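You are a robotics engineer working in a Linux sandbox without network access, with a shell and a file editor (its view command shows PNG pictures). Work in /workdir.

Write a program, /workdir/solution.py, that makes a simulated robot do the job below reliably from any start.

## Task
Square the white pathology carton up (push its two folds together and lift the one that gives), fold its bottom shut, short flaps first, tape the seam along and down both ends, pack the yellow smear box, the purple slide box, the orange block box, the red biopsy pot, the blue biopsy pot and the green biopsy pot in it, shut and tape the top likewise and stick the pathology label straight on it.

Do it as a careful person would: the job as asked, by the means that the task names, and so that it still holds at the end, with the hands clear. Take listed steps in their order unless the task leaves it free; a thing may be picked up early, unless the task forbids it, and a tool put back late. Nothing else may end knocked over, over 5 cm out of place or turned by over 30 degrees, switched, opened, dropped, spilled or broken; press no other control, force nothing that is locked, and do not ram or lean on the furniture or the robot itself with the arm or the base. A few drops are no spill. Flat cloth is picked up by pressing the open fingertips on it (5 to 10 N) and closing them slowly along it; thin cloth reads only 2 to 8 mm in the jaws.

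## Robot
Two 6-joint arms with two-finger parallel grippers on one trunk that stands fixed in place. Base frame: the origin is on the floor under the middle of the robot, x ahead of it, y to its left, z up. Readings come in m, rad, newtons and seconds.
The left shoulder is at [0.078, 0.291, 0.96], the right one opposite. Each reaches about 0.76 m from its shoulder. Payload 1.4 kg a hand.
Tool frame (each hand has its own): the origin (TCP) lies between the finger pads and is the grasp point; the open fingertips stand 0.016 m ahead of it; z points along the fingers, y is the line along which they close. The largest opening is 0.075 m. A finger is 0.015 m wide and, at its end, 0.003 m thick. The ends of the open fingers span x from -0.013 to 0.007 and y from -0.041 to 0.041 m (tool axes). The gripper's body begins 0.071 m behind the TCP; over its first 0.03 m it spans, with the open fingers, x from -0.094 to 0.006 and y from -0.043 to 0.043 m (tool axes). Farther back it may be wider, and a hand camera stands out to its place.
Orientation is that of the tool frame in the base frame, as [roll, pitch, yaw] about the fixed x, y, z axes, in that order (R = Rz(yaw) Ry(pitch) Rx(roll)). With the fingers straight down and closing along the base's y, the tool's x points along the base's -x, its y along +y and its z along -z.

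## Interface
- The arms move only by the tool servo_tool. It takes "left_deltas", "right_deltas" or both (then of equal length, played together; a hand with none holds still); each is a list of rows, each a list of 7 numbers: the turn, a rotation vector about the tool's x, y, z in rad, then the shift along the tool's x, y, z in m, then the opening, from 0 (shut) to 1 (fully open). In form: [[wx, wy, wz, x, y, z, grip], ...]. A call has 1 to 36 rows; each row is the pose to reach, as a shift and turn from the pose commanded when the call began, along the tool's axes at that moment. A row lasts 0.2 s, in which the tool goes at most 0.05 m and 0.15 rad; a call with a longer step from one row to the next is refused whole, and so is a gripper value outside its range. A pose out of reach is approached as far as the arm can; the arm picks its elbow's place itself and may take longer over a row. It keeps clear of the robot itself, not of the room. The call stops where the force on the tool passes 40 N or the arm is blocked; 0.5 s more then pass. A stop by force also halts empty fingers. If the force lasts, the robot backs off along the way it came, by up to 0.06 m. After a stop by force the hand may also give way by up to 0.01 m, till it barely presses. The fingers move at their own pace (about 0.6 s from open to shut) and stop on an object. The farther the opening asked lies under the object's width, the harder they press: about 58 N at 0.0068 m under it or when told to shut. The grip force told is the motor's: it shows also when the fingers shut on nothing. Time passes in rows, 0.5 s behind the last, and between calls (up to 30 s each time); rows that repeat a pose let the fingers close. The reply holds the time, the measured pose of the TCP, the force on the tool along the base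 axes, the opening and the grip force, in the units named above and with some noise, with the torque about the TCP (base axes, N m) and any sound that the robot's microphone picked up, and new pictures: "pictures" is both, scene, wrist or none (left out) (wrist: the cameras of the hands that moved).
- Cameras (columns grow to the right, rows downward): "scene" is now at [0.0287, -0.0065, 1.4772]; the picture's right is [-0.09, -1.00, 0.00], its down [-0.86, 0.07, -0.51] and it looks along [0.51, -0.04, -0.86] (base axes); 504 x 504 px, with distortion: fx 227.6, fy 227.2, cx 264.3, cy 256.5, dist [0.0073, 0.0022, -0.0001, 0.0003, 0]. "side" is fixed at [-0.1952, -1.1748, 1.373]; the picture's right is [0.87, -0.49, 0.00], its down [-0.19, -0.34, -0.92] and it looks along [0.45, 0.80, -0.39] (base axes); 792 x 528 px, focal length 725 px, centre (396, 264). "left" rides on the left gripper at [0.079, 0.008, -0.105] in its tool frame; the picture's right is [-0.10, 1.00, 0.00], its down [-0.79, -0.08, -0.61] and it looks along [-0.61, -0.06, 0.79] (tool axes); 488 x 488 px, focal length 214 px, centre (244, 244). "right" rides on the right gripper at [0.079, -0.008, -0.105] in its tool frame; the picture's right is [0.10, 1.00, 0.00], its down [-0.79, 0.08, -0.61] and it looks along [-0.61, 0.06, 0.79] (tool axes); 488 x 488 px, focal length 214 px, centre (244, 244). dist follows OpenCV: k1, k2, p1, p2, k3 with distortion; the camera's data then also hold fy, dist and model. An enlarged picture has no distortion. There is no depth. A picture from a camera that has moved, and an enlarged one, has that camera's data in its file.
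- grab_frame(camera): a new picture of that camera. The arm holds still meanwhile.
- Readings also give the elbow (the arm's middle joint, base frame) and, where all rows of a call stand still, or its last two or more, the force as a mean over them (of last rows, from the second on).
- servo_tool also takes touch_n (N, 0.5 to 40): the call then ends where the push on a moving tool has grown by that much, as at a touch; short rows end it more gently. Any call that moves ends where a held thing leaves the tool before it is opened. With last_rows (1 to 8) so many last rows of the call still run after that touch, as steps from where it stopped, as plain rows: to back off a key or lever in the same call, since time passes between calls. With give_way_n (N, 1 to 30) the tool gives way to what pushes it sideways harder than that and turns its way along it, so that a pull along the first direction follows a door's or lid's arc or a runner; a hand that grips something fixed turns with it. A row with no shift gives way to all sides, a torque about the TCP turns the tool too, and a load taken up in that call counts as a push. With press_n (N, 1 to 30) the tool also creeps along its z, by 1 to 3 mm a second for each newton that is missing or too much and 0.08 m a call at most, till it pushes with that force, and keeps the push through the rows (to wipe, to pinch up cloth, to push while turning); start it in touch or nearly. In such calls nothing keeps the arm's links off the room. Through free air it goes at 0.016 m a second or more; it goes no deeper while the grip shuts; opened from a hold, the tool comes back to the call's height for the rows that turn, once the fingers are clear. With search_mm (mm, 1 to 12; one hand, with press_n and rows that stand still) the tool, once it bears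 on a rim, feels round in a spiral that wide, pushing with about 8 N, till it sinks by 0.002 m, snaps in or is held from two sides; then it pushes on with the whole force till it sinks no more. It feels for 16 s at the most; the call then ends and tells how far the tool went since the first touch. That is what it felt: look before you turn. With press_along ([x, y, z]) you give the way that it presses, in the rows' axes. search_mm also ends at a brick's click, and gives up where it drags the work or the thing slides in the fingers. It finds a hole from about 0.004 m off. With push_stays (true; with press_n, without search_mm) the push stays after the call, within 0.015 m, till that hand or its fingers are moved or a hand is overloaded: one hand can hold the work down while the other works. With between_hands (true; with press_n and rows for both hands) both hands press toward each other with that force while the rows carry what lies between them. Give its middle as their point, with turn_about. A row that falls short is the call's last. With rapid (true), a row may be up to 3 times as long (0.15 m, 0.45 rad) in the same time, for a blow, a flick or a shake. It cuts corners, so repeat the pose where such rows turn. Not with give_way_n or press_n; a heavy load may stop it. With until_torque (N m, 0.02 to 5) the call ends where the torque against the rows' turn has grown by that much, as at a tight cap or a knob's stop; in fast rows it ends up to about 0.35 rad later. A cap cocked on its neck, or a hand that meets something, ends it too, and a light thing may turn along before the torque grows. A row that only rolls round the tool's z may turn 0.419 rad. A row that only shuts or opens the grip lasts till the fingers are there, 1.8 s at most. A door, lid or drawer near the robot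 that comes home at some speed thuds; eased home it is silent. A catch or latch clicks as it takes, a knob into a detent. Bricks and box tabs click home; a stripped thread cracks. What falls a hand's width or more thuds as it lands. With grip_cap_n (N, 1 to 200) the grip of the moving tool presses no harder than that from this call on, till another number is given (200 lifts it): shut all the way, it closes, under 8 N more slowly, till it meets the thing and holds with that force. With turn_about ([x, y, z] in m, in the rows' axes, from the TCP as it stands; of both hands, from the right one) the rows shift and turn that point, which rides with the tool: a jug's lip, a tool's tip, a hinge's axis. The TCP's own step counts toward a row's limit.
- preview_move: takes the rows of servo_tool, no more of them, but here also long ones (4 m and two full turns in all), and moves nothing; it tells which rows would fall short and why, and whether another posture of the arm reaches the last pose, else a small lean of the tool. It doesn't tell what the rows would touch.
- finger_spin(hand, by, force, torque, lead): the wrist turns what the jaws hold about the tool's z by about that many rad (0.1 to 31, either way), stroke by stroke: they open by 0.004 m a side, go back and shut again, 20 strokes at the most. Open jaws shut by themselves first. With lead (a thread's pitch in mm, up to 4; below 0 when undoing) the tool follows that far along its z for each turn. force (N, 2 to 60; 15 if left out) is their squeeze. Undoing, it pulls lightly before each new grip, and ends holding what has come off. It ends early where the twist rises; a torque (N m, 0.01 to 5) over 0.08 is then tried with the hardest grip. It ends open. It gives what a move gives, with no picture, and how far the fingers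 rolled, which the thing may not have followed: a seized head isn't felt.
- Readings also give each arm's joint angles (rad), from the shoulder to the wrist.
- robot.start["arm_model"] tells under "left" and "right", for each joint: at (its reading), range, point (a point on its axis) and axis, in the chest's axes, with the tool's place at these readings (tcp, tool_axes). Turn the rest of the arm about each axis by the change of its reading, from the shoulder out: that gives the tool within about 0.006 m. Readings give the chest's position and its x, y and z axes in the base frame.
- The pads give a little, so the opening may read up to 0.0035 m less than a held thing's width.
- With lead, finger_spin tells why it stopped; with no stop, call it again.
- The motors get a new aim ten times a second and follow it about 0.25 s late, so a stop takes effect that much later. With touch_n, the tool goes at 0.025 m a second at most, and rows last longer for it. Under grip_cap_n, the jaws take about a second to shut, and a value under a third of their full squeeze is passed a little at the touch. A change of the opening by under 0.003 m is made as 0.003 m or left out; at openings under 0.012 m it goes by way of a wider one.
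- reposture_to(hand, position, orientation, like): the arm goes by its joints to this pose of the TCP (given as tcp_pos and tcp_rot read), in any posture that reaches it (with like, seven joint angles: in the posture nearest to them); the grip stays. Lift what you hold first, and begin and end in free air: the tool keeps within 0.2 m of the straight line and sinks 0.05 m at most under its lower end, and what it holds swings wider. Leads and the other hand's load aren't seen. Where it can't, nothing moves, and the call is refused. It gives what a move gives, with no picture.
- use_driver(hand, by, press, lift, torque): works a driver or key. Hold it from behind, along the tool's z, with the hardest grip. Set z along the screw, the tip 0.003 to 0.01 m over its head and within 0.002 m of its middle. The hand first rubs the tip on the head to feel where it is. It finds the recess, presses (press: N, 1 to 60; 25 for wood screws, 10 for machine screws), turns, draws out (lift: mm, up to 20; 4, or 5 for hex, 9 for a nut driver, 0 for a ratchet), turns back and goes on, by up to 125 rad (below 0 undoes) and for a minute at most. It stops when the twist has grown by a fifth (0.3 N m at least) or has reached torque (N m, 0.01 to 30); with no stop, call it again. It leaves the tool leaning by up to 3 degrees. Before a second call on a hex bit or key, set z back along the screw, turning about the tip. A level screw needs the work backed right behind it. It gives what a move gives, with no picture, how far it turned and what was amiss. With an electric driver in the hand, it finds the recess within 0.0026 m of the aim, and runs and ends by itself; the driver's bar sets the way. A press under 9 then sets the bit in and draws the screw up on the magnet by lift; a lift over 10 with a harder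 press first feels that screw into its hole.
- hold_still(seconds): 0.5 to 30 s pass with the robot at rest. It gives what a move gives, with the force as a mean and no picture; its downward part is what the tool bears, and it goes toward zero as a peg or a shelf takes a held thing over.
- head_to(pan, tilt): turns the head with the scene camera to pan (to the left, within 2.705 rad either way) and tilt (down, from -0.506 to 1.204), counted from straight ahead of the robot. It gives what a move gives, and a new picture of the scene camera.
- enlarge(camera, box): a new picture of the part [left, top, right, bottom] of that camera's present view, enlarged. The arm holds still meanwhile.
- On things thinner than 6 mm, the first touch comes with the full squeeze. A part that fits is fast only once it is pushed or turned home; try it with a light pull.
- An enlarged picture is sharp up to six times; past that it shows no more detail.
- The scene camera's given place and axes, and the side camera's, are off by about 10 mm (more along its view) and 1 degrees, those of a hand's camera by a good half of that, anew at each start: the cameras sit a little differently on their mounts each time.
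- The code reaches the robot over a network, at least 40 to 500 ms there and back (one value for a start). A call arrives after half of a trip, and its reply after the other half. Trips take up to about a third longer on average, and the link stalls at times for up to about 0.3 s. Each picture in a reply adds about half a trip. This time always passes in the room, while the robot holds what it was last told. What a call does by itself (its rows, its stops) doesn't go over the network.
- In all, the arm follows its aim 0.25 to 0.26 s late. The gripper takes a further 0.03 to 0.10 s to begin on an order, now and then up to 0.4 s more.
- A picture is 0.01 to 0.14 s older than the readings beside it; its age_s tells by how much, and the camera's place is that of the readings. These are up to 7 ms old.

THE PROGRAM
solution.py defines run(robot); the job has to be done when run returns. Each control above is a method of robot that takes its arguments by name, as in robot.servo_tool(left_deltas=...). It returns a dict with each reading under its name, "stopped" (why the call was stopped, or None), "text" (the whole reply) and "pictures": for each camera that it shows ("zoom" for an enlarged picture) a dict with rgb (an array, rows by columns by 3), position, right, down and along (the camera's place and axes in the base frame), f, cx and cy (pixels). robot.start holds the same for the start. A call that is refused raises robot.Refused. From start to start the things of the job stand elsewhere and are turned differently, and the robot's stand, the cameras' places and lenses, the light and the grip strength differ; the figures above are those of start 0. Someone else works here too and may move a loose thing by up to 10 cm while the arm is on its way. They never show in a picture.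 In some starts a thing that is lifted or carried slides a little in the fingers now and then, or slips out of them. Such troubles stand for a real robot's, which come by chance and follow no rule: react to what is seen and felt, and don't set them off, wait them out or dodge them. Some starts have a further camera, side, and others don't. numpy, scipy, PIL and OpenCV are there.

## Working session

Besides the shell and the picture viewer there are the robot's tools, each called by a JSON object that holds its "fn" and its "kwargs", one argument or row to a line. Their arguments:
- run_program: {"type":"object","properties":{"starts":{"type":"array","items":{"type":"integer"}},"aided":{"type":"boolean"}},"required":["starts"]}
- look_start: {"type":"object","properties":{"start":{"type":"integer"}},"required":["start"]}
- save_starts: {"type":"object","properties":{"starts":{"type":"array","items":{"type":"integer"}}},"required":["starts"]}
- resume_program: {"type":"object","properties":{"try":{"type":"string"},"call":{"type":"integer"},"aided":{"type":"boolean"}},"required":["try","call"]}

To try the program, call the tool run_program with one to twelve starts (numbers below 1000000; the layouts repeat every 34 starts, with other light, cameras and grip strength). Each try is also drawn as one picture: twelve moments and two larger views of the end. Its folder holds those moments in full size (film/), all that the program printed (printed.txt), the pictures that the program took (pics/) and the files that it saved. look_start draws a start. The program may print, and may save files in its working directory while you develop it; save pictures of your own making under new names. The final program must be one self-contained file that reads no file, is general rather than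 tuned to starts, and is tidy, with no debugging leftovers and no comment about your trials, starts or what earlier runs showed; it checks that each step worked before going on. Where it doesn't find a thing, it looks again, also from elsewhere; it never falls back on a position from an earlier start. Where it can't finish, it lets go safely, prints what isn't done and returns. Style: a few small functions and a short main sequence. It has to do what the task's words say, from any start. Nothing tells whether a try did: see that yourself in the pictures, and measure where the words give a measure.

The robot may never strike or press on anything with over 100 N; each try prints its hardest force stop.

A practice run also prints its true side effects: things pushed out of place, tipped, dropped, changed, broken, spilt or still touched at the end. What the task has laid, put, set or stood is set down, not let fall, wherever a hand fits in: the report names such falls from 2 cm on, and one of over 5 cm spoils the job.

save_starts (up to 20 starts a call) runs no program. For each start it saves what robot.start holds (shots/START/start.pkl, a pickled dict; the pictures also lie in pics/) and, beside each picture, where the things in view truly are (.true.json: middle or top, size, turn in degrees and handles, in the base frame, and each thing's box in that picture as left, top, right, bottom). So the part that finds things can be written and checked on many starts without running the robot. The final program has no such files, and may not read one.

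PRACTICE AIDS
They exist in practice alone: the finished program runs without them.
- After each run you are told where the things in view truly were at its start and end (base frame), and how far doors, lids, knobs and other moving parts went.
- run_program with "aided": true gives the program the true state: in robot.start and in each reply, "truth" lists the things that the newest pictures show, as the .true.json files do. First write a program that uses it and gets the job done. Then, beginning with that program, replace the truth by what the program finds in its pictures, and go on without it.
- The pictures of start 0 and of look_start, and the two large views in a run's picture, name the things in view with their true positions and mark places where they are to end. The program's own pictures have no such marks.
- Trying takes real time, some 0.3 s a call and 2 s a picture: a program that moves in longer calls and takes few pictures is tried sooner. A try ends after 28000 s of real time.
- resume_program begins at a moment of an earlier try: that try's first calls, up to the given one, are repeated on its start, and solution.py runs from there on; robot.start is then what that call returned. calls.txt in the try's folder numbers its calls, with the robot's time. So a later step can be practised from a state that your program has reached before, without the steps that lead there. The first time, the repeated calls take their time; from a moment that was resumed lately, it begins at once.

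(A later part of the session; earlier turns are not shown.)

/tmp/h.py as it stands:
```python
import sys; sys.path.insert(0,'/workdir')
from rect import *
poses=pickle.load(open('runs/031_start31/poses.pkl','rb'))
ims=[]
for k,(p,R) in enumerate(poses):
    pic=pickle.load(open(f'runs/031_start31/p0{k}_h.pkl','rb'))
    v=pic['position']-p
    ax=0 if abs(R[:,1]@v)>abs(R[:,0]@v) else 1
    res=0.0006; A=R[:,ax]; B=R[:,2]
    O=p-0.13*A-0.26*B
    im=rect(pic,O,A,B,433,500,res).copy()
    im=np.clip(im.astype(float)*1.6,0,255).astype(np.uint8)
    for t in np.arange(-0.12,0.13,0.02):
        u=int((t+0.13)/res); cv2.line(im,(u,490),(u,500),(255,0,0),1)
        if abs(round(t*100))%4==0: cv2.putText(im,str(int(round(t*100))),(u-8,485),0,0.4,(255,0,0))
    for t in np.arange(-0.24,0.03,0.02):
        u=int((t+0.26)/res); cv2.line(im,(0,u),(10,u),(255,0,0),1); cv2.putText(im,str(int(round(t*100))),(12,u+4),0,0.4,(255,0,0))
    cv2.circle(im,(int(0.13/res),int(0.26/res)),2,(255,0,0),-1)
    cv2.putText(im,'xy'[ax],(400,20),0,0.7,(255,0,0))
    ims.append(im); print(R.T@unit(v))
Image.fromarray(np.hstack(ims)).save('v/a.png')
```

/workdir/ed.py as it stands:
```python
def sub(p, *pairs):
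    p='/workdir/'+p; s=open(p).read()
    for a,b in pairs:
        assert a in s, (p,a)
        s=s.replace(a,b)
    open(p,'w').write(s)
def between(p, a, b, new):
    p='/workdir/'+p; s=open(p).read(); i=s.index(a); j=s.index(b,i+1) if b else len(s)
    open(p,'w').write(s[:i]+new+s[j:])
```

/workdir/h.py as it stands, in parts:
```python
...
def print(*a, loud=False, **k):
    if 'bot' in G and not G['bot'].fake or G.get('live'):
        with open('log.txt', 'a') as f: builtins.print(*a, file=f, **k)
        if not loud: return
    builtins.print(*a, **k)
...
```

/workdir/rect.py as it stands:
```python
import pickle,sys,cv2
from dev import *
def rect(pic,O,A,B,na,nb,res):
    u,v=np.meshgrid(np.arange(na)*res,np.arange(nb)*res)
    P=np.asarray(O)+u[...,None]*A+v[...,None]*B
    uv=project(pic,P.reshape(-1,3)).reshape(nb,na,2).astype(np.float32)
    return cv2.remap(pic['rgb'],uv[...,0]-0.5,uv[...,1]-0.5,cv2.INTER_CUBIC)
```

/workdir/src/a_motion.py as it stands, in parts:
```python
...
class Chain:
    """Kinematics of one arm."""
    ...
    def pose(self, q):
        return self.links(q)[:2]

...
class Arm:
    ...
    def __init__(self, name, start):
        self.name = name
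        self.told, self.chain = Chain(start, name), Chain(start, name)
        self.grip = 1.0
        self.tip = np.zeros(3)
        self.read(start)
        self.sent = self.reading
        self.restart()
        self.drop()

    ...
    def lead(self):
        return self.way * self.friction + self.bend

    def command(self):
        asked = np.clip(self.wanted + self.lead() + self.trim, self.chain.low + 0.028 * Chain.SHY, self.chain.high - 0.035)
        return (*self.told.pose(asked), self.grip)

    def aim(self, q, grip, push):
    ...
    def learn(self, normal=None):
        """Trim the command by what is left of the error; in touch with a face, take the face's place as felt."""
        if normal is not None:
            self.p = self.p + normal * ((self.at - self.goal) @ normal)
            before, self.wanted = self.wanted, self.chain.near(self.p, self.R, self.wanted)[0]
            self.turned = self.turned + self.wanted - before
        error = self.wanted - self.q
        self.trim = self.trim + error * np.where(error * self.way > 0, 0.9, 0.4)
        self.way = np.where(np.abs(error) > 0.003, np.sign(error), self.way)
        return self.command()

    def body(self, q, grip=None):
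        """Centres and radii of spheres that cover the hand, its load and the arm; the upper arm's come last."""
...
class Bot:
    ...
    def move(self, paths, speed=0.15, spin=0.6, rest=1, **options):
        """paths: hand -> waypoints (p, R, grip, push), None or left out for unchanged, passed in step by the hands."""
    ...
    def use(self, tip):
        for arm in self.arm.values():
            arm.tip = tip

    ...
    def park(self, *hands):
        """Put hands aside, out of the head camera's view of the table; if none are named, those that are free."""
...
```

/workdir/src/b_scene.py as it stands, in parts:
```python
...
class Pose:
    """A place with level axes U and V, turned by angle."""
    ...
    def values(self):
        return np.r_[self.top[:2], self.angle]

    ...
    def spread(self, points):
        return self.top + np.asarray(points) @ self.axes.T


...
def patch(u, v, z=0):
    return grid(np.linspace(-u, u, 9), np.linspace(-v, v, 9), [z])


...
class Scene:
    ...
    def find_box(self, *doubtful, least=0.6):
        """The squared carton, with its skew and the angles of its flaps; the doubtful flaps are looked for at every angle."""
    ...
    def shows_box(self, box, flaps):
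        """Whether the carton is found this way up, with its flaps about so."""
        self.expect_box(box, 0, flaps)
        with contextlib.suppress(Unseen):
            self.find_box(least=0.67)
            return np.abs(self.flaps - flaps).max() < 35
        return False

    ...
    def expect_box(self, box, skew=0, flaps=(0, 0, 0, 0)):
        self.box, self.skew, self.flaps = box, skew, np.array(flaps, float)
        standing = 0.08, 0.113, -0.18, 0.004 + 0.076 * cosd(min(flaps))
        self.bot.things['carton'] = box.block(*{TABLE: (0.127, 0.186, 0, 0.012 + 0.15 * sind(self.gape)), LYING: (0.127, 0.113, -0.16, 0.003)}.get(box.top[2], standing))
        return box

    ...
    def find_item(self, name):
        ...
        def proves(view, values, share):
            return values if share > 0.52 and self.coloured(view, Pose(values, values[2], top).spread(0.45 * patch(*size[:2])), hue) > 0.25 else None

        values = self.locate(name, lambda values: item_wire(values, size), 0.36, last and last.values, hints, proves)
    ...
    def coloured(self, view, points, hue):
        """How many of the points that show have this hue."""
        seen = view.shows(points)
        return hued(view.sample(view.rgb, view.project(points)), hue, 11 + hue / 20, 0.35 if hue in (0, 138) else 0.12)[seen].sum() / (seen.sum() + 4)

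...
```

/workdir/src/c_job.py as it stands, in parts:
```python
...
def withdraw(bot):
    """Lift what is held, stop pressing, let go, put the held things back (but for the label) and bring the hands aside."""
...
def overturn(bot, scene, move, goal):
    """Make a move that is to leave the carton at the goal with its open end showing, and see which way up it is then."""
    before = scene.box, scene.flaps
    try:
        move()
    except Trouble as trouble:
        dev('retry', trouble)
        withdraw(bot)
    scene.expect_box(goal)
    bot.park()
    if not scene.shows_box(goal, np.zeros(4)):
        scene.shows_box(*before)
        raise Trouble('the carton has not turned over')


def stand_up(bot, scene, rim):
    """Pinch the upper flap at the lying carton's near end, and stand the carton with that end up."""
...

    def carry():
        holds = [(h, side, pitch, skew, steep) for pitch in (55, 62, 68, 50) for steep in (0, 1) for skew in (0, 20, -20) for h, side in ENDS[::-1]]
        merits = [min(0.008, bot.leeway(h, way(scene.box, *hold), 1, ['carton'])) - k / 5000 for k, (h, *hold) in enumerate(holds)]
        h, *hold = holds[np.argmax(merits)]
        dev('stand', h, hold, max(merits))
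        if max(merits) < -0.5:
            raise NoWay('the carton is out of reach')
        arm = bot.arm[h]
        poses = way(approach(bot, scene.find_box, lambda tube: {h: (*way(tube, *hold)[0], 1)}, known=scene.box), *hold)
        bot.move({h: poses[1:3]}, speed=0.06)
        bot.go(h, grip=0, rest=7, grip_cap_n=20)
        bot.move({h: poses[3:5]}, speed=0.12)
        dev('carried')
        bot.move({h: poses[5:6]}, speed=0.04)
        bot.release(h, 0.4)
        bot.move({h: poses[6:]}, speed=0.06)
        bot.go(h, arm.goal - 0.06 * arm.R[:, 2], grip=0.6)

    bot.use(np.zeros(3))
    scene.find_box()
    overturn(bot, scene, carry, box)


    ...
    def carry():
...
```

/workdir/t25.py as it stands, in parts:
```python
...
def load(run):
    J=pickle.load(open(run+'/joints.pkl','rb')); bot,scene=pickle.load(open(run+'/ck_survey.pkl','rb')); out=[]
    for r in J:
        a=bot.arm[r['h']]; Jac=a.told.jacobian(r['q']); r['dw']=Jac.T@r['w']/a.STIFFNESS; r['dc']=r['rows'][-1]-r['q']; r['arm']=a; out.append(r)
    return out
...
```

```bash
cd /workdir && cp -r src old_src19 && python - <<'E'
from ed import *
sub('src/b_scene.py',("""            return values if share > 0.52 and self.coloured(view, Pose(values, values[2], top).spread(0.45 * patch(*size[:2])), hue) > 0.25 else None
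""","""            faces = [Pose(values, values[2], z).spread(0.45 * patch(*size[:2])) for z in (top, top - size[2])]
            return values if share > 0.52 and max(self.coloured(view, face, hue) for face in faces) > 0.25 else None
"""))
sub('src/a_motion.py',("""    def command(self):
        asked = np.clip(self.wanted + self.lead() + self.trim, self.chain.low + 0.028 * Chain.SHY, self.chain.high - 0.035)
        return (*self.told.pose(asked), self.grip)
""","""    def allowed(self, q):
        return np.clip(q, self.chain.low + 0.028 * Chain.SHY, self.chain.high - 0.035)

    def command(self):
        return (*self.told.pose(self.allowed(self.wanted + self.lead() + self.trim)), self.grip)
"""),
("""        self.trim = self.trim + error * np.where(error * self.way > 0, 0.9, 0.4)
        self.way = np.where(np.abs(error) > 0.003, np.sign(error), self.way)
""","""        trim = self.trim + error * np.where(error * self.way > 0, 0.9, 0.4)
        self.way = np.where(np.abs(error) > 0.003, np.sign(error), self.way)
        plain = self.wanted + self.lead()
        self.trim = self.allowed(plain + trim) - self.allowed(plain)
"""))
E
grep -n -i "tipover" runs/112_start124/log.txt | head; sed -n '/tipover/,/FAIL/p' runs/112_start124/log.txt | cut -c1-220 | head -60
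```

```text
74:   RETRY 546 tipover tip_over:1653 overturn:1366 park:485 settle:394 a hand is held up
105:   RETRY 644 tipover tip_over:1653 overturn:1369 the carton has not turned over
117:   RETRY 684 tipover overturn:1361 carry:1643 clasp:1614 approach:1199 find_box:1013 locate:962 the carton is not seen
140:   RETRY 752 tipover tip_over:1653 overturn:1369 the carton has not turned over
152:   RETRY 792 tipover overturn:1361 carry:1643 clasp:1614 approach:1199 find_box:1013 locate:962 the carton is not seen
175:   RETRY 860 tipover tip_over:1653 overturn:1369 the carton has not turned over
187:   RETRY 900 tipover overturn:1361 carry:1643 clasp:1614 approach:1199 find_box:1013 locate:962 the carton is not seen
210:   RETRY 968 tipover tip_over:1653 overturn:1369 the carton has not turned over
222:   RETRY 1008 tipover overturn:1361 carry:1643 clasp:1614 approach:1199 find_box:1013 locate:962 the carton is not seen
245:   RETRY 1076 tipover tip_over:1653 overturn:1369 the carton has not turned over
   RETRY 546 tipover tip_over:1653 overturn:1366 park:485 settle:394 a hand is held up
   fit 83 carton2 0.55/364 [468 4 -6 0 0 3 -2 0] 
   fit 84 carton2 0.40/351 [463 11 -1 0 -1 3 4 3] 
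   clasp 0.225
   87 squeezed  ftf=3 lbf=90 ltf=-0 lw=90 rbf=90 rtf=0 rw=90 [0.469, -0.001, 0.895] -100.0 180 l[-1 -1 0] r[4 -1 7]
   clasp 0.227
   clasp 0.226
   88 hanging  ftf=2 lbf=90 ltf=-0 lw=90 rbf=90 rtf=0 rw=90 [0.457, -0.008, 0.944] -84.0 145 l[-4 -2 0] r[-4 -3 -5]
   89 tipped  ftf=15 lbf=90 ltf=-0 lw=90 rbf=90 rtf=0 rw=90 [0.567, 0.007, 0.865] -83.0 122 l[12 1 22] r[18 1 24]
   fit 90 carton2 0.46/375 [459 -23 2 -14 0 -1 0 1] 
   fit 91 carton2 0.40/315 [458 -22 2 -2 1 -5 6 0] 
   fit 92 carton2 0.50/407 [459 -22 2 -13 -3 0 0 -1] 
   fit 93 carton2 0.46/346 [298 -258 90 14 5 0 -12 0] 
   fit 94 carton2 0.47/389 [538 -20 1 14 -5 -11 -4 0] 
   fit 95 carton2 0.46/362 [433 -9 2 19 0 4 15 -1] 
   fit 96 carton2 0.52/318 [298 -54 90 12 10 0 -15 0] 
   fit 97 carton2 0.49/389 [538 -20 1 14 -5 -3 -4 0] 
   fit 98 carton2 0.51/369 [436 -23 2 -13 -3 -3 14 -2] 
   fit 99 carton2 0.49/338 [298 -258 90 14 1 0 -12 15] 
   fit 100 carton2 0.49/400 [538 -20 1 14 -3 -14 -4 0] 
   fit 101 carton2 0.46/376 [459 -22 2 -12 0 -1 0 -1] 
   fit 102 carton2 0.45/376 [459 -22 2 -12 0 -1 0 -1] 
   fit 103 carton2 0.48/363 [433 -9 2 18 6 4 16 10] 
   fit 104 carton2 0.45/342 [298 -258 90 14 6 0 -12 0] 
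   fit 105 carton2 0.50/399 [538 -20 1 14 -3 -2 -4 0] 
   fit 106 carton2 0.48/354 [433 -9 2 18 0 4 16 5] 
   fit 107 carton2 0.53/311 [298 -54 90 12 7 0 -12 3] 
   fit 108 carton2 0.48/391 [538 -20 1 14 -5 -14 -4 0] 
   fit 109 carton2 0.52/367 [436 -23 2 -13 0 -3 14 0] 
   fit 110 carton2 0.48/347 [298 -258 90 14 1 0 -12 -2] 
   fit 111 carton2 0.50/400 [538 -20 1 14 -3 -14 -4 0] 
   RETRY 644 tipover tip_over:1653 overturn:1369 the carton has not turned over
   fit 112 carton2 0.45/377 [458 -22 2 -14 0 -1 0 1] 
   fit 113 carton2 0.45/376 [459 -22 2 -12 0 -1 0 -1] 
   fit 114 carton2 0.51/407 [460 -22 2 -13 -3 0 0 0] 
   fit 115 carton2 0.45/343 [298 -247 90 14 7 0 -9 3] 
   fit 116 carton2 0.48/392 [538 -20 1 14 -5 -14 -4 0] 
   fit 117 carton2 0.52/364 [436 -23 2 -13 -1 -3 14 1] 
   fit 118 carton2 0.51/319 [298 -54 90 12 7 0 -12 3] 
   fit 119 carton2 0.49/400 [538 -20 1 14 -3 -14 -4 0] 
   fit 120 carton2 0.53/365 [436 -23 2 -13 0 -3 14 3] 
   fit 121 carton2 0.47/345 [298 -258 90 14 1 0 -12 0] 
   fit 122 carton2 0.49/394 [538 -20 1 14 -5 -14 -4 0] 
   RETRY 684 tipover overturn:1361 carry:1643 clasp:1614 approach:1199 find_box:1013 locate:962 the carton is not seen
   fit 123 carton2 0.46/378 [459 -22 2 -14 0 -2 0 -1] 
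   fit 124 carton2 0.45/379 [459 -22 2 -14 0 -2 0 -1] 
   fit 125 carton2 0.51/398 [460 -22 2 -13 -3 0 9 -1] 
   fit 126 carton2 0.46/344 [298 -258 90 14 6 0 -12 -6] 
   fit 127 carton2 0.50/407 [538 -20 1 14 -2 -15 -4 0] 
   fit 128 carton2 0.52/364 [432 -23 2 -14 -6 -2 18 -5] 
   fit 129 carton2 0.50/316 [298 -54 90 12 7 0 -12 3] 
   fit 130 carton2 0.48/387 [538 -20 1 14 -5 -14 -4 0] 
   fit 131 carton2 0.52/365 [436 -23 2 -13 0 -3 14 3] 
   fit 132 carton2 0.48/346 [298 -258 90 14 1 0 -12 -3] 
   fit 133 carton2 0.48/388 [538 -20 1 14 -5 -11 -4 0] 
   fit 134 carton2 0.44/376 [459 -22 2 -12 0 -1 0 -1] 
   fit 135 carton2 0.44/376 [459 -22 2 -12 0 -1 0 -1] 
   fit 136 carton2 0.55/365 [436 -23 2 -13 3 0 7 3] 
   fit 137 carton2 0.46/343 [298 -257 90 14 6 0 -12 0] 
   fit 138 carton2 0.48/387 [538 -20 1 14 -3 -14 -4 0] 
```

```bash
cd /workdir && python - <<'E'
from ed import *
sub('src/a_motion.py',("""    def allowed(self, q):
        return np.clip(q, self.chain.low + 0.028 * Chain.SHY, self.chain.high - 0.035)

    def command(self):
        return (*self.told.pose(self.allowed(self.wanted + self.lead() + self.trim)), self.grip)
""","""    def command(self):
        return (*self.told.pose(np.clip(self.wanted + self.lead() + self.trim, *self.limits)), self.grip)
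"""),
("""        plain = self.wanted + self.lead()
        self.trim = self.allowed(plain + trim) - self.allowed(plain)
""","""        least, most = self.limits - self.wanted - self.lead()
        self.trim = np.clip(trim, np.minimum(least, 0), np.maximum(most, 0))
"""),
("""        self.grip = 1.0
        self.tip = np.zeros(3)
""","""        self.limits = np.array([self.told.low + 0.028 * Chain.SHY, self.told.high - 0.035])
        self.grip = 1.0
        self.tip = np.zeros(3)
"""))
sub('src/c_job.py',("""        move()
    except Trouble as trouble:
        dev('retry', trouble)
        withdraw(bot)
    scene.expect_box(goal)
    bot.park()
    if not""","""        move()
        scene.expect_box(goal)
        bot.park()
    except Trouble as trouble:
        dev('retry', trouble)
        with contextlib.suppress(Trouble):
            withdraw(bot)
    if not"""),
("""    def carry():
        holds = [""","""    def carry():
        scene.find_box()
        holds = ["""),
("""    bot.use(np.zeros(3))
    scene.find_box()
    overturn""","""    bot.use(np.zeros(3))
    overturn"""))
sub('src/b_scene.py',("""        self.expect_box(box, 0, flaps)
        with contextlib.suppress(Unseen):""","""        self.expect_box(box, 0, flaps)
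        with contextlib.suppress(Trouble):"""))
E
grep -n -B3 -A12 "NOTE\|stopped" runs/112_start106/log.txt | sed -n 1,60p | cut -c1-260; ls runs/112_start106 | head -30
```

```text
20-   fit 15 flat car 0.94/99 [408 -32 12 0] 
21-   fit 16 flat car 0.94/99 [408 -32 12 0] 
22-   fit 17 flat car 0.92/125 [408 -32 12 0] 
23:   NOTE 176 square ['stopped in row 4 (left hand): the force on the tool passed its limit at 44 N (the readings are from after the stop); the commanded pose is now the measured one']
24:   RETRY 176 square square_u:1330 touch_fo:1295 stopped in row 4 (left hand): the force on the tool passed i
25-   fit 18 flat car 0.95/132 [407 -31 12 0] 
26-   fit 19 flat car 0.95/132 [407 -31 12 0] 
27-   fit 20 flat car 0.92/125 [407 -31 12 0] 
28:   NOTE 212 square ['stopped in row 4 (left hand): the force on the tool passed its limit at 51 N (the readings are from after the stop); the commanded pose is now the measured one']
29:   RETRY 212 square square_u:1330 touch_fo:1295 stopped in row 4 (left hand): the force on the tool passed i
30-   fit 21 flat car 0.94/132 [407 -28 11 0] 
31-   fit 22 flat car 0.94/90 [407 -28 11 0] 
32-   fit 23 flat car 1.00/89 [408 -26 13 0] 
33-   fit 24 flat car 1.00/89 [407 -26 13 0] 
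34-   fit 25 flat car 0.92/125 [407 -26 13 0] 
35-   touch 0.37 0.001 0.739 0.751 -24.326 [ 0.407 -0.026 13.409] 0.0
36-   a6 F8 slip3 z16   a8 F12 slip4 z22   a11 F15 slip4 z34   a11 F19 slip5 z39   a11 F22 slip5 z40   a11 F26 slip6 z41   a16 F20 slip4 z51   a22 F15 slip3 z61   a29 F12 slip4 z79   a37 F9 slip2 z90   a46 F8 slip3 z109   a55 F7 slip4 z123   26 square  bbf=0 b
37-   27 overfolded  bbf=0 btf=0 bw=45 ftf=0 lw=135 rbf=0 rtf=0 [0.383, 0.037, 0.742] -81.0 0 l[-4 2 2] r[9 -24 16]
38-   28 left   [0.375, 0.05, 0.742] -84.0 0 l[-5 2 1] r[3 -3 -8]
39-
40-== square 290
41-   stand right [-1, 55, -20, 0] 0.001915452329409368
--
111-   grasp red 0.015 tilt 0 pitch 37   fit 116 close 0.90/59 [334 362 -3 -6] 
112-   fit 117 close 1.00/42 [421 347 -3 -8] 
113-   grasp red 0.015 tilt 0 pitch 37   grasp red 0.015 tilt 0 pitch 37   down [ 0.23   0.587 -0.285] 64.0
114:   118 gripped r[3 3 -5]   NOTE 769 red ['stopped in row 7 (left hand): the held thing left the tool; the commanded pose is now the measured one']
115:   RETRY 769 red pack:1993 take_ite:1949 stopped in row 7 (left hand): the held thing left the tool; 
116-   120 inside 0   yellow[39 3 11]t0 purple[-29 -4 14]t3 orange[33 -71 17]t0 red[45 371 18]t0
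117-   grasp red 0.015 tilt 0 pitch 37   fit 121 close 0.86/58 [334 361 -3 -6] 
118-   fit 122 close 0.95/43 [421 346 -3 -8] 
119-   grasp red 0.015 tilt 0 pitch 37   grasp red 0.015 tilt 0 pitch 37   down [ 0.424  0.564 -1.857] 64.0
120-   123 gripped   fit 125 close 0.92/421 [431 1 21 -3] 
121-   126 low l[2 -1 2]   128 inside 405   yellow[39 4 11]t0 purple[-29 -4 14]t3 orange[33 -71 17]t0 red[-32 -68 21]t0
122-
123-== red 819
124-   way 7 left [1, 1, 48]
125-
126-== swap 842
127-   way 7 right [-1, 1, 33]
--
173-== turn 1183
174-   fit 198 tape gun 0.83/150 [359 -392 60] 
175-   fit 199 close 0.99/103 [358 -395 59 -1] 
176:   NOTE 1197 gunback ['stopped in row 8 (right hand): the held thing left the tool; the commanded pose is now the measured one']
177:   RETRY 1197 gunback return_g:1772 lay_gun:1725 put_down:1214 stopped in row 8 (right hand): the held thing left the tool;
178-   fit 200 tape gun 0.84/148 [363 -401 47] 
179-   fit 201 close 0.97/102 [360 -400 43 -3] 
180-   fit 202 tape gun 0.95/148 [356 -377 -3] 
181-
182-== gunback 1230
183-   fit 203 label 0.98/128 [380 -579 29] 
184-   bend 40 10 0.0
185-   fit 204 close 0.97/101 [383 -581 28 4] 
186-   bend 40 10 0.0
187-   bend 40 10 0.0
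188-   bend 40 10 0.0
189-   205 at l[0 -2 -5]   206 shut l[0 -2 -5]   207 up l[0 -2 -5]   fit 210 held 0.98/50 [0 -2 0 -33 -5 3] 
calls.txt
ck_blue.pkl
ck_calL.pkl
ck_calR.pkl
ck_green.pkl
ck_gunback.pkl
ck_gunturn.pkl
ck_longs.pkl
ck_longs2.pkl
ck_orange.pkl
ck_purple.pkl
ck_red.pkl
ck_rub.pkl
ck_shift.pkl
ck_shorts.pkl
ck_shorts2.pkl
ck_square.pkl
ck_stand.pkl
ck_stand2.pkl
ck_stick.pkl
ck_survey.pkl
ck_swap.pkl
ck_tape.pkl
ck_tape2.pkl
ck_tipover.pkl
ck_turn.pkl
ck_yellow.pkl
film
film.png
joints.pkl
```

```bash
cd /workdir && cat h.py
```

```text
"""dev harness"""
import os, sys, pickle, json, time, traceback
from PIL import Image
import main as m
from main import *
np.set_printoptions(precision=3, suppress=True, linewidth=200)
def ii(v): return '[' + ' '.join(str(int(round(x))) for x in np.ravel(v)) + ']'
def short(n): return n.replace('white pathology carton', 'C')
def conf(): return json.load(open('/workdir/conf.json'))
G = {}
import builtins
def print(*a, loud=False, **k):
    if 'bot' in G and not G['bot'].fake or G.get('live'):
        with open('log.txt', 'a') as f: builtins.print(*a, file=f, **k)
        if not loud: return
    builtins.print(*a, **k)
def talks(stage): t = conf()['talk']; return stage in t or 'all' in t
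def line(up=2):
    f = sys._getframe(up)
    while f.f_code.co_name in ('call', 'go', 'both', 'track', 'move', 'travel', 'approach', 'park', 'play', '<listcomp>', 'settle'): f = f.f_back
    return f'{f.f_code.co_name[:8]}:{f.f_lineno}'
class DevBot(Bot):
    def __init__(self, robot):
        self.n = 0; self.T = {'pathology label': {}, 'C left wall': {}}; self.fresh = []; self.stage = ''; self.worst = {}; self.pn = 0
        Bot.__init__(self, robot); self.upd(robot.start); self.side = robot.start['pictures'].get('side')
    @property
    def fake(self): return isinstance(self.robot, Fake)
    def upd(self, r):
        if r.get('pictures') and r.get('truth') is not None:
            self.fresh = [short(t['name']) for t in r['truth']]
            for t in r['truth']: self.T[short(t['name'])] = t
    def call(self, name, **kw):
        if not hasattr(self, 'real'): self.real = {h: a.reading for h, a in self.arm.items()}; self.J = []
        before = {h: a.q for h, a in self.arm.items()}; reply = Bot.call(self, name, **kw); self.n += 1; self.upd(reply)
        if name == 'servo_tool' and not self.fake:
            for h, a in self.arm.items():
                rows = []
                if h + '_deltas' in kw:
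                    p, R = self.real[h]; q = a.q
                    for d in kw[h + '_deltas'][::-1]: q = a.told.near(p + R @ d[3:6], R @ turn(d[:3]), q, 6)[0]; rows.insert(0, q)
                    d = kw[h + '_deltas'][-1]; self.real[h] = p + R @ d[3:6], R @ turn(d[:3])
                if reply['stopped']: self.real[h] = a.reading
                if rows: self.J.append(dict(n=self.n, h=h, stage=self.stage, line=line(), rows=np.array(rows), q=a.q, q0=before[h], wanted=a.wanted, bend=a.bend, way=a.way, push=a.push, weight=a.weight, centre=a.centre, w=np.r_[reply[h + '_force'], reply[h + '_ft_torque']], t=reply['time'], stop=reply['stopped']))
        odd = [l for l in reply.get('text', '').split('\n') if l and not l.startswith(('time', 'left_', 'right_', 'chest', 'head', 'left joints', 'right joints', 'heard', 'stops so far'))]
        if odd and name not in ('enlarge', 'grab_frame', 'head_to'): print('   NOTE', self.n, self.stage, str(odd)[:200], loud=True)
        if name == 'servo_tool' and not self.fake:
            with open('trace.txt', 'a') as f:
                builtins.print(self.n, self.stage, line(), *[h[0] + ii(a.at * 1000) + 'e' + ii((a.at - a.goal) * 1000) + 'F' + ii(a.push) + f'w{a.width * 1000:.0f} q' + ii(a.q * 100) + ii((a.q - a.wanted) * 100) for h, a in self.arm.items() if h + '_deltas' in kw], self.sounds(), file=f)
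        if self.heard('thud') or self.heard('crack'): print('   SOUND', self.n, self.stage, self.sounds(), loud=True)
        return reply
    def move(self, paths, **kw):
        ok = Bot.move(self, paths, **kw)
        if self.fake:
            for h in paths:
                but = [k for k in self.things if k in ('carton', 'table', *G.get('skip', ()))] + (list(GUN) if line().startswith(('take_gun', 'lay_gun')) else list(ITEMS) if line().startswith(('take_ite', 'grip_ite', 'swivel_i')) else ['feeder'] if line().startswith('take_lab') else [])
                g = float(self.clearance(h, self.arm[h].wanted, but=but)); s = self.arm[h].chain.slack(self.arm[h].wanted)
                if os.environ.get('GAPS'): print(line(), h[0], round(g, 3), round(s, 2), end=' | ')
                for key, val in ((h[0] + 'gap', g), (h[0] + 'slack', s)):
                    if val < self.worst.get(key, (9,))[0]: self.worst[key] = (round(float(val), 3), line())
        return ok
    def route(self, h, goal, grip, but):
        if os.environ.get('NOROUTE'): return goal[None]
        a = self.arm[h]; w = Bot.route(self, h, goal, grip, but); extra = np.linalg.norm(np.diff(np.vstack([a.wanted, w]), axis=0), axis=1).sum() - np.linalg.norm(goal - a.wanted)
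        if extra > max(0.8, self.worst.get('detour', (0,))[0]): self.worst['detour'] = (round(float(extra), 1), line())
        return w
    def sounds(self): return ' '.join(l[7:] for l in self.last['text'].split('\n') if l.startswith('heard'))
    def angles(self):
        T = self.T; return ' '.join(f"{''.join(w[0] for w in k.split()[1:])}={T[k]['now']:.0f}" for k in sorted(self.fresh) if 'now' in T[k] and k.startswith('C '))
    def save(self, name, rgb, **data):
        Image.fromarray(rgb).save(f'p{self.pn:03d}_{name}.png')
        if data: pickle.dump(dict(data, truth={k: self.T[k] for k in self.fresh}, q={h: (a.q, a.width) for h, a in self.arm.items()}, stage=self.stage), open(f'p{self.pn:03d}_{name}.pkl', 'wb'))
        self.pn += 1
def peek(name, P, size=0.5, cam='side'):
    bot, scene = G['bot'], G['scene']; P = np.array(P, float)
    if cam in HANDS: pic = bot.call('grab_frame', camera=cam)['pictures'][cam]
    elif cam == 'side' and bot.side:
        v = View(bot.side, np.zeros(6)); u, w = v.project(P); H, W = v.rgb.shape[:2]; h = min(size / 2 / v.pixel_size(P), W / 2 - 1); hv = h * H / W
        u = np.clip(u, h, W - h); w = np.clip(w, hv, H - hv); pic = bot.call('enlarge', camera=cam, box=[int(u - h), int(w - hv), int(u + h), int(w + hv)])['pictures']['zoom']
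    else: pic = scene.look(P, size).picture
    bot.save(name, pic['rgb'], pic=pic, mount=scene.mounts, gains=scene.gains, box=scene.box)
def draw(view, out, col=(255, 0, 255)):
    img = np.ascontiguousarray(view.rgb.clip(0, 255).astype(np.uint8)); i, s, n = view.marks(*out)
    for u, v in view.project(between(out[0], i, s)): cv2.circle(img, (int(u + .5), int(v + .5)), 1, col, -1)
    return img
def dev(tag, *x):
    bot, scene = G['bot'], G['scene']; talk = talks(bot.stage)
    if tag == 'miss':
        if x[1] / 0.03 * 57.3 > max(3, bot.worst.get('dev', (0,))[0]): bot.worst['dev'] = (round(x[1] / 0.03 * 57.3), x[0][0] + line(3))
        return
    if tag == 'more':
        if os.environ.get('MORE') or not bot.fake and talk: print('   grasp', x[0][:3], round(x[1][0], 3), 'tilt', round(np.degrees(np.arcsin(x[1][2][2, 1]))), 'pitch', round(np.degrees(np.arccos(-x[1][2][2, 2]))), end='')
        if abs(x[1][2][2, 1]) > 0.15: bot.worst['more tilt' + x[0][:3]] = (round(x[1][0], 3), '')
        more = round(np.degrees(np.arccos(-x[1][2][2, 2])) * np.sign(-x[1][2][2, 0]) - BERTHS[x[0]][2])
        if abs(more) > 10: bot.worst['more ' + x[0][:3]] = (more, '')
        return
    if tag == 'rest' and (talk or bot.fake): bot.worst['rest'] = (ii(x[0] * [100, 100, 1]), round(float(x[1]), 3))
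    if tag == 'say' and str(x[0]) == 'bend' and (x[1] > 48 or x[2] != 10 or x[3] > 0.001) and bot.fake: bot.worst['bend'] = (x[1], str(x[2:]))
    if tag == 'say' and str(x[0]) == 'steep' and x[1] < 55 and bot.fake: bot.worst['bend'] = (x[1], 'steep')
    if tag == 'way' and bot.fake:
        if x[0] < 7 or x[2][2] != 48 or x[2][0] != x[2][1]: bot.worst[f'more way{len(bot.worst)}'] = (x[0], x[1][0] + ii(x[2]))
        return
    if tag == 'retry':
        tb = [t for t in traceback.extract_tb(x[0].__traceback__) if t.name not in ('staged', '<lambda>', 'go', 'both', 'move', 'travel', 'reach', 'route', '<listcomp>', 'persist', 'play')]
        if bot.fake: raise x[0]
        print('   RETRY', bot.n, bot.stage, ' '.join(f'{t.name[:8]}:{t.lineno}' for t in tb), str(x[0])[:60], loud=True); return
    if tag == 'stand':
        if bot.fake and (x[1][3] or x[2] < 0.004 or x[1][1] != 55): bot.worst['more stand'] = (x[0][0] + ii(x[1]), round(x[2], 3))
        if not bot.fake: print('   stand', *x)
        return
    if bot.fake: return
    if tag == 'tape': bot.save('tape', x[0].rgb.clip(0, 255).astype(np.uint8), pic=x[0].picture, mount=scene.mounts, gains=scene.gains, box=scene.box); print('  ', bot.pn - 1, 'tape', np.round(x[1], 2)); return
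    if tag == 'inside':
        img = np.ascontiguousarray(x[0].rgb.clip(0, 255).astype(np.uint8))
        for u, v in x[0].project(x[1][x[0].shows(x[1])])[::41]: cv2.circle(img, (int(u), int(v)), 0, (255, 0, 255), -1)
        bot.save('inside', img, pic=x[0].picture); print('  ', bot.pn - 1, 'inside', x[2], end=''); tag = 'items'
    if tag == 'way': print('   way', *x); return
    if tag == 'gape':
        print(f"   a{x[0]:.0f} F{x[1]:.0f} slip{x[2] * 1000:.0f} z{x[3][2] * 1000:.0f}", end=''); return
    if tag == 'fit':
        name, view, wire, values, seen, found = x; share = found.sum() / (seen.sum() + 1e-9)
        if name != 'carton': bot.save('fit_' + name.split()[0], draw(view, wire(values)), pic=view.picture, blind=view.blind, mount=scene.mounts, gains=scene.gains, values=values, box=scene.box, flaps=getattr(scene, 'flaps', None))
        if name != 'carton' and (talk and name not in ('carton2', 'taped carton') or share < 0.7): print('   fit', bot.pn - 1, name[:8], f'{share:.2f}/{seen.sum():.0f}', ii(values * (np.r_[1000, 1000, np.ones(len(values) - 2)] if name not in ('held', 'close') else 1000 if name == 'held' else [1000, 1000, 1, 1000])), bot.angles() if name == 'carton2' else '')
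        return
    if tag == 'hand':
        h, shots, shift, values, share = x; print(f'[{h[0]} {share:.2f}', ii(shift * 1000), ii(np.degrees(values[:6]) * 10), ii(values[6:9] * 1000), end='] ')
        if talk: bot.save('hand', np.vstack([np.hstack([draw(v, flat_wire(np.r_[scene.box.values, 0]))[:330] for v, q in shots[k:k + 4]]) for k in (0, 4, 8)]))
        return
    if not talk or tag == 'rest': return
    if tag == 'roll': print(ii(x[0] @ scene.box.axes * 1000) + bot.sounds()[:4], end=''); return
    if tag == 'say': print('  ', *[v if isinstance(v, str) else np.round(v, 3) for v in x]); return
    snd = bot.sounds(); offs = [h[0] + ii((a.at - a.goal) * 1000) for h, a in bot.arm.items() if a.push.any() or a.weight or a.error() > 0.004]
    if tag == 'items':
        print('  ', *[k.split()[0] + ii((np.array(bot.T[k]['centre']) - scene.box.top) @ scene.box.axes * 1000 + [0, 0, 96]) + f"t{bot.T[k].get('tilt', 0):.0f}" for k in ITEMS if k in bot.fresh and k not in bot.things]); return
    if tag == 'roller':
        a = bot.arm['right']; peek(tag, a.at + 0.08 * Z, 0.42, 'scene'); g = bot.T.get('red tape gun')
        if 'red tape gun' in bot.fresh:
            H, C = np.array(g['handles'][0]), np.array(g['centre']); mid, lie = G['hold']; R = a.rot @ lie; H0 = a.pos + a.rot @ mid; dH, dC = H - H0, C - H0 - R @ [0.0937, 0.016, 0]
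            print('   true-model H, C, roller', *[ii(d @ scene.box.axes * 1000) for d in (dH, dC, dH + (dC - dH) * 2.5)])
        return
    if tag == 'peek': peek(*x); print('  ', bot.pn - 1, x[0], *offs[:1], end=''); return
    else: peek(tag, scene.box.top, 0.55)
    t = bot.T.get('C', {}); print('  ', bot.pn - 1, tag, *[np.round(v, 3) for v in x], snd, bot.angles(), *((t['centre'], t['yaw'], t['tilt']) if 'C' in bot.fresh else ()), *offs)
m.dev = dev
class DevScene(Scene):
    def sight_gun(self, *a): G['hold'] = Scene.sight_gun(self, *a); return G['hold']
    def view(self, picture, *a):
        v = Scene.view(self, picture, *a); v.picture = picture; return v
class FakeScene(Scene):
    def calibrate(self): pass
    def calibrate_hand(self, h):
        for p, R in self.lookouts(h, self.box): self.bot.travel(h, p, R, 1)
        self.bot.park()
    def survey(self):
        D = pickle.load(open(f'/workdir/fake/{self.layout}.pkl', 'rb')); self.free, self.inside = D['free'], D['inside'] - float(os.environ.get('EDGE', 0))
        self.expect_box(D['box']); self.home = self.expect_gun(D['gun']); self.expect_label(D['label'])
        for k, p in D['items'].items(): self.expect_item(k, p)
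    def find_flat(self): return self.box
    def find_box(self, *a, **k): return self.box
    def close_up(self, view, wire, pose): return pose
    def find_gun(self, hand=None): return self.gun
    def sight_gun(self, place, axes): lie = axes.T @ turn([0, 0.06, 0]); return -place * lie[:, 0], lie
    def find_label(self): return self.label
    def sight_label(self, *a): return np.zeros(3), np.zeros(3)
    def find_stuck_label(self): return self.box.moved(-0.034, 0, 0.0025, 90)
    def find_item(self, name, hand=None): return self.items[name]
    def shows_tape(self): return True
    def hand_view(self, h):
        class V:
            rgb = None
            def shows(s, p): return np.ones(len(p), bool)
            def project(s, p): return p
            def sample(s, *a): return cv2.cvtColor(np.float32([[[c[0], 1, 1] for c in ITEMS.values()] * 190]), cv2.COLOR_HSV2RGB)[0] * 255
        return V()
class Fake:
    class Refused(Exception): pass
    def __init__(self, start): self.start = start; self.bot = None
    def __getattr__(self, name):
        def f(**kw):
            r = dict(self.bot.last, stopped=None, truth=None, text='', pictures={})
            if name == 'servo_tool':
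                for h in HANDS:
                    st = np.diff(np.vstack([np.zeros(7), kw.get(h + '_deltas', [[0] * 7])]), axis=0)
                    if np.linalg.norm(st[:, 3:6], axis=1).max() > 0.15 or np.linalg.norm(st[:, :3], axis=1).max() > 0.45: print('STEP too long', h, self.bot.stage)
            for h, a in self.bot.arm.items():
                p, R = a.told.pose(a.wanted); r[h + '_tcp_pos'] = p; r[h + '_tcp_rot'] = Rotation.from_matrix(R).as_euler('xyz'); r[h + '_joint angles'] = np.insert(a.wanted, 2, 0); r[h + '_gripper_width'] = 0.075 * a.grip
            return r
        return f
def staged(robot, layout=None, quiet=False):
    C = conf(); steps = list(m.STEPS); names = [n for n, f in steps]; fake = isinstance(robot, Fake); log = []
    if C.get('only'): steps = [(n, getattr(m, n, None) or dict(steps)[n]) for n in C['only']]
    if C['from'] and not quiet:
        run, stage = C['from'].split(); bot, scene = pickle.load(open(f'/workdir/{run}/ck_{stage}.pkl', 'rb')); bot.robot = robot; bot.pn = 0
        if not C.get('only'): steps = steps[names.index(stage) + 1:]
        if fake: scene.__class__ = FakeScene
    else:
        bot = DevBot(robot); scene = (FakeScene if fake else DevScene)(bot); scene.layout = layout
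    if fake: robot.bot = bot
    else: G['live'] = True
    G.update(bot=bot, scene=scene)
    if fake: m.Arm.holds = lambda *a: True; bot.dry = True
    for name, f in steps:
        bot.stage = name; bot.worst = {}; t = time.time()
        try: f(bot, scene)
        except MISHAPS as e:
            tb = [x for x in traceback.extract_tb(e.__traceback__) if x.name not in ('staged', '<lambda>', 'go', 'both', 'move', 'travel', 'reach', 'route', '<listcomp>')]
            msg = f"FAIL {name} {' '.join(f'{x.name[:8]}:{x.lineno}' for x in tb)} {e}"
            if quiet: return log + [msg]
            print(msg, 'call', bot.n, loud=True)
            if not fake: pickle.dump(bot.J, open('joints.pkl', 'wb'))
            break
        if not fake: pickle.dump(bot.J, open('joints.pkl', 'wb')); bot.robot = None; pickle.dump((bot, scene), open(f'ck_{name}.pkl', 'wb')); bot.robot = robot
        if quiet: log += [f'{name} {k}={v[0]}@{v[1]}' for k, v in bot.worst.items() if k in ('bend', 'dev') or k.startswith('more') or k == 'detour' and v[0] > 2.5 or k == 'rest' and v[1] < 0.015 or k[1:] == 'gap' and v[0] < float(os.environ.get('G', -0.003)) or k[1:] == 'slack' and v[0] < float(os.environ.get('S', 0.01))]
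        elif fake: print('==', name, *[f'{k}={v[0]}@{v[1]}' for k, v in bot.worst.items()], f'{time.time() - t:.1f}s')
        else: print(f'\n== {name} {bot.n}')
        if name == C['until']: break
    return log
def dry(n, quiet=True):
    import h
    return h.staged(h.Fake(pickle.load(open(f'/workdir/shots/{n}/start.pkl', 'rb'))), n, quiet)
if __name__ == '__main__':
    if sys.argv[1:] == ['all']:
        with multiprocessing.Pool(os.cpu_count()) as pool:
            for n, log in enumerate(pool.map(dry, range(34))):
                if log: print(n, *[l.replace("'", '') for l in log], sep=' | ')
    else: dry(int(sys.argv[1]) if len(sys.argv) > 1 else 31, False)
```

```bash
cd /workdir && awk '$1>=168 && $1<=178 || $1>=205 && $1<=213 || $1>=240 && $1<=256' runs/112_start106/trace.txt | cut -c1-230; echo; grep -n "NOTE.*square" runs/112_start120/log.txt | cut -c1-150; python - <<'E'
import pickle
from h import *
J=pickle.load(open('runs/112_start106/joints.pkl','rb'))
for j in J:
    if j['h']=='left' and j['line'].startswith('touch'): print(j['n'], j['line'], j['w'].round(1), j['q'].round(2), j['stop'] and j['stop'][:20])
E
```

```text
168 square touch_fo:1286 l[366 162 763]e[1 2 0]F[0 0 0]w0 q[17 41 246 -25 125 55][0 0 0 -1 0 0] r[454 -226 761]e[3 -1 1]F[0 0 0]w75 q[14 56 196 26 126 -2][0 0 0 0 0 0] 
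169 square touch_fo:1286 l[367 160 764]e[2 -1 1]F[0 0 0]w0 q[18 41 245 -24 125 55][0 0 0 0 0 0] r[451 -225 760]e[1 0 0]F[0 0 0]w75 q[15 56 196 26 127 0][0 0 0 -1 1 1] 
170 square touch_fo:1287 l[360 161 739]e[-5 0 -4]F[0 0 -3]w0 q[18 50 246 -31 126 55][1 1 0 2 1 0] r[450 -226 742]e[0 -1 2]F[0 0 -3]w75 q[15 61 197 21 127 0][0 0 -1 1 1 1] 
171 square touch_fo:1290 r[452 -225 749]e[2 -1 0]F[0 0 0]w75 q[15 59 196 23 127 0][0 1 -1 0 1 1] 
172 square touch_fo:1290 r[452 -222 749]e[3 -2 0]F[0 0 0]w75 q[16 59 196 23 127 1][0 1 -1 1 1 0] 
173 square touch_fo:1290 r[451 -217 750]e[3 -2 0]F[0 0 0]w75 q[17 59 196 22 128 2][0 1 -1 1 1 0] 
174 square touch_fo:1290 r[449 -212 750]e[2 -3 1]F[0 0 0]w75 q[18 59 197 22 128 3][-1 0 -1 1 1 0] 
175 square touch_fo:1294 l[361 160 739]e[-7 11 0]F[0 0 -3]w0 q[18 50 246 -32 126 57][-3 -2 1 4 0 -1] 
176 square touch_fo:1295 l[366 151 742]e[-2 2 4]F[1 -4 -2]w0 q[19 51 246 -36 124 59][-2 -1 1 0 -3 1] r[446 -213 749]e[-1 -4 0]F[-1 4 0]w75 q[18 58 198 21 128 4][-1 0 0 0 1 1] 
177 square release:383 l[367 148 745]e[1 -3 3]F[0 0 0]w19 q[20 51 246 -36 122 60][0 0 0 -1 -2 0] 
178 square release:384 l[367 148 745]e[1 -3 3]F[0 0 0]w19 q[20 51 246 -36 122 60][0 0 0 -1 -2 0] 
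205 square touch_fo:1287 l[364 166 739]e[-3 4 -4]F[0 0 -3]w0 q[22 48 241 -19 136 52][0 1 0 1 2 0] r[449 -222 742]e[2 3 2]F[0 0 -3]w75 q[15 60 200 18 126 0][0 0 0 0 -1 0] 
206 square touch_fo:1290 r[449 -220 749]e[3 3 1]F[0 0 0]w75 q[15 58 199 20 126 2][0 0 0 -1 -1 1] 
207 square touch_fo:1293 r[448 -223 748]e[1 0 1]F[0 0 0]w75 q[15 58 199 20 127 1][0 0 0 -1 0 0] 
208 square touch_fo:1290 r[446 -219 749]e[0 1 1]F[0 0 0]w75 q[17 57 200 20 128 3][0 0 0 0 1 1] 
209 square touch_fo:1290 r[446 -215 749]e[1 0 1]F[0 0 0]w75 q[18 58 200 20 128 4][0 0 0 0 1 1] 
210 square touch_fo:1290 r[446 -209 749]e[2 0 1]F[0 0 0]w75 q[19 58 199 19 129 5][0 0 0 0 1 0] 
211 square touch_fo:1294 l[365 165 738]e[-5 14 0]F[0 0 -3]w0 q[22 48 241 -19 137 54][-3 -2 2 3 0 -2] 
212 square touch_fo:1295 l[369 154 742]e[-1 4 3]F[1 -4 -2]w0 q[23 49 239 -21 134 55][-2 -1 1 1 -3 -1] r[446 -211 748]e[2 -2 1]F[-1 4 0]w75 q[19 58 199 19 129 5][0 0 0 0 1 0] 
213 square release:383 l[370 152 744]e[1 -2 2]F[0 0 0]w19 q[24 49 239 -22 133 55][0 0 0 0 -1 0] 
244 square touch_fo:1284 l[361 168 792]e[-1 3 -1]F[0 0 0]w0 q[22 25 241 2 138 54][0 0 0 2 1 0] 
245 square touch_fo:1284 r[453 -212 792]e[0 7 2]F[0 0 0]w75 q[16 49 191 37 123 -1][0 -1 0 -1 -3 0] 
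248 square touch_fo:1284 l[360 167 793]e[-1 2 0]F[0 0 0]w0 q[22 25 241 1 137 55][0 0 0 1 1 0] 
249 square touch_fo:1284 r[452 -211 792]e[-1 8 2]F[0 0 0]w75 q[16 49 191 37 123 -1][0 -1 0 -1 -3 0] 
250 square touch_fo:1284 l[362 167 793]e[1 1 0]F[0 0 0]w0 q[22 25 241 0 137 55][0 0 0 0 1 0] r[452 -216 789]e[0 3 -1]F[0 0 0]w75 q[16 50 191 38 125 -2][0 0 0 0 -1 0] 
251 square touch_fo:1284 l[362 165 792]e[0 0 -1]F[0 0 0]w0 q[22 26 242 -1 136 55][0 0 0 0 0 0] r[450 -219 788]e[-3 0 -2]F[0 0 0]w75 q[16 50 191 38 126 -2][0 0 1 0 0 0] 
252 square touch_fo:1284 r[453 -218 791]e[0 1 1]F[0 0 0]w75 q[16 50 190 38 126 -1][0 0 -1 1 0 1] 
253 square touch_fo:1285 l[355 166 761]e[-6 1 -2]F[0 0 0]w0 q[22 37 245 -13 136 55][0 0 1 1 0 0] r[448 -219 755]e[-5 0 -5]F[0 0 0]w75 q[16 58 195 28 126 0][0 1 0 0 0 1] 
254 square touch_fo:1286 l[360 166 763]e[-1 0 0]F[0 0 0]w0 q[22 37 245 -15 136 55][0 0 1 -1 0 0] r[459 -219 762]e[6 0 2]F[0 0 0]w75 q[16 57 193 27 126 -2][0 0 -1 0 0 0] 
255 square touch_fo:1286 r[455 -220 761]e[2 -1 1]F[0 0 0]w75 q[16 57 194 28 126 -1][0 0 -1 0 0 0] 
256 square touch_fo:1287 l[355 168 738]e[-6 3 -5]F[0 0 -3]w0 q[22 46 246 -23 137 55][0 1 1 1 1 0] r[450 -220 742]e[-3 -1 2]F[0 0 -3]w75 q[16 61 196 21 127 -1][0 -1 0 1 0 1] 

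30:   NOTE 233 square ['stopped in row 4 (left hand): the force on the tool passed its limit at 40 N (the readings are from after the stop); the comma
160 touch_fo:1284 [ 7.4 -2.3 -3.   0.1  0.2  0.1] [ 0.18  0.28  2.43 -0.1   1.25  0.56] None
164 touch_fo:1284 [ 6.5 -2.3 -2.6  0.1  0.2  0.1] [ 0.18  0.28  2.44 -0.1   1.25  0.55] None
166 touch_fo:1284 [ 0.2 -2.4  3.   0.  -0.1  0.1] [ 0.17  0.29  2.44 -0.09  1.24  0.55] None
167 touch_fo:1285 [ 1.1 -0.6  2.9  0.1  0.2  0.1] [ 0.17  0.41  2.47 -0.23  1.24  0.54] None
168 touch_fo:1286 [-4.9  1.4  4.1 -0.   0.1 -0.1] [ 0.17  0.41  2.46 -0.25  1.25  0.55] None
169 touch_fo:1286 [-5.9  2.4  2.2  0.1 -0.2 -0. ] [ 0.18  0.41  2.45 -0.24  1.25  0.55] None
170 touch_fo:1287 [-1.6  1.4  6.4 -0.1  0.1 -0.1] [ 0.18  0.5   2.46 -0.31  1.26  0.55] None
175 touch_fo:1294 [-13.9  14.5  21.5  -0.2  -0.2  -0.2] [ 0.18  0.5   2.46 -0.32  1.26  0.57] None
176 touch_fo:1295 [-0.7 -1.1 -0.7 -0.2 -0.1  0. ] [ 0.19  0.51  2.46 -0.36  1.24  0.59] stopped in row 4 (le
193 touch_fo:1284 [ 0.6  0.6  3.4  0.2  0.1 -0. ] [0.23 0.28 2.37 0.05 1.37 0.53] None
197 touch_fo:1284 [-1.3  0.5  3.7  0.2  0.1 -0. ] [0.23 0.28 2.37 0.04 1.37 0.53] None
199 touch_fo:1284 [-1.9 -2.4  4.1  0.1  0.2  0.1] [0.22 0.28 2.37 0.02 1.34 0.52] None
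200 touch_fo:1284 [ 3.7 -0.7 -2.4  0.   0.1 -0.1] [0.22 0.27 2.37 0.02 1.35 0.52] None
201 touch_fo:1284 [-0.2  0.2  4.6  0.2  0.1 -0. ] [0.22 0.28 2.37 0.02 1.35 0.53] None
202 touch_fo:1285 [ 1.6 -1.9  2.3  0.2  0.1  0. ] [ 0.22  0.38  2.4  -0.1   1.35  0.53] None
203 touch_fo:1286 [ 1.3 -1.7  4.2  0.1  0.1  0.1] [ 0.22  0.39  2.4  -0.13  1.34  0.52] None
204 touch_fo:1286 [ 0.1  0.1  2.3 -0.1 -0.2 -0.1] [ 0.22  0.39  2.4  -0.12  1.35  0.52] None
205 touch_fo:1287 [ 1.5 -0.6  5.5  0.1  0.1 -0.1] [ 0.22  0.48  2.41 -0.19  1.36  0.52] None
211 touch_fo:1294 [-11.6  10.5  16.9  -0.2  -0.2  -0.2] [ 0.22  0.48  2.41 -0.19  1.37  0.54] None
212 touch_fo:1295 [-1.  -0.5 -1.  -0.2 -0.1 -0. ] [ 0.23  0.49  2.39 -0.21  1.34  0.55] stopped in row 4 (le
244 touch_fo:1284 [ 6.4 -2.4 -2.9  0.1  0.1  0.1] [0.22 0.25 2.41 0.02 1.38 0.54] None
248 touch_fo:1284 [ 5.9 -0.6 -2.3  0.2  0.1 -0. ] [0.22 0.25 2.41 0.01 1.37 0.55] None
250 touch_fo:1284 [ 0.3 -1.   6.   0.1  0.2  0.1] [0.22 0.25 2.41 0.   1.37 0.55] None
251 touch_fo:1284 [ 0.8 -0.3  4.5  0.2  0.1 -0.1] [ 0.22  0.26  2.42 -0.01  1.36  0.55] None
253 touch_fo:1285 [-0.2 -0.3  3.8  0.1  0.1 -0. ] [ 0.22  0.37  2.45 -0.13  1.36  0.55] None
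254 touch_fo:1286 [-6.  -0.8  2.9  0.2  0.1 -0. ] [ 0.22  0.37  2.45 -0.15  1.36  0.55] None
256 touch_fo:1287 [ 0.3 -1.1  5.   0.1  0.  -0. ] [ 0.22  0.46  2.46 -0.23  1.37  0.55] None
262 touch_fo:1294 [-11.7  12.2  19.8  -0.2  -0.2  -0.2] [ 0.23  0.46  2.45 -0.22  1.38  0.57] None
263 touch_fo:1295 [-12.6  15.5  17.1  -0.1  -0.2  -0.1] [ 0.23  0.46  2.45 -0.23  1.37  0.57] None
```

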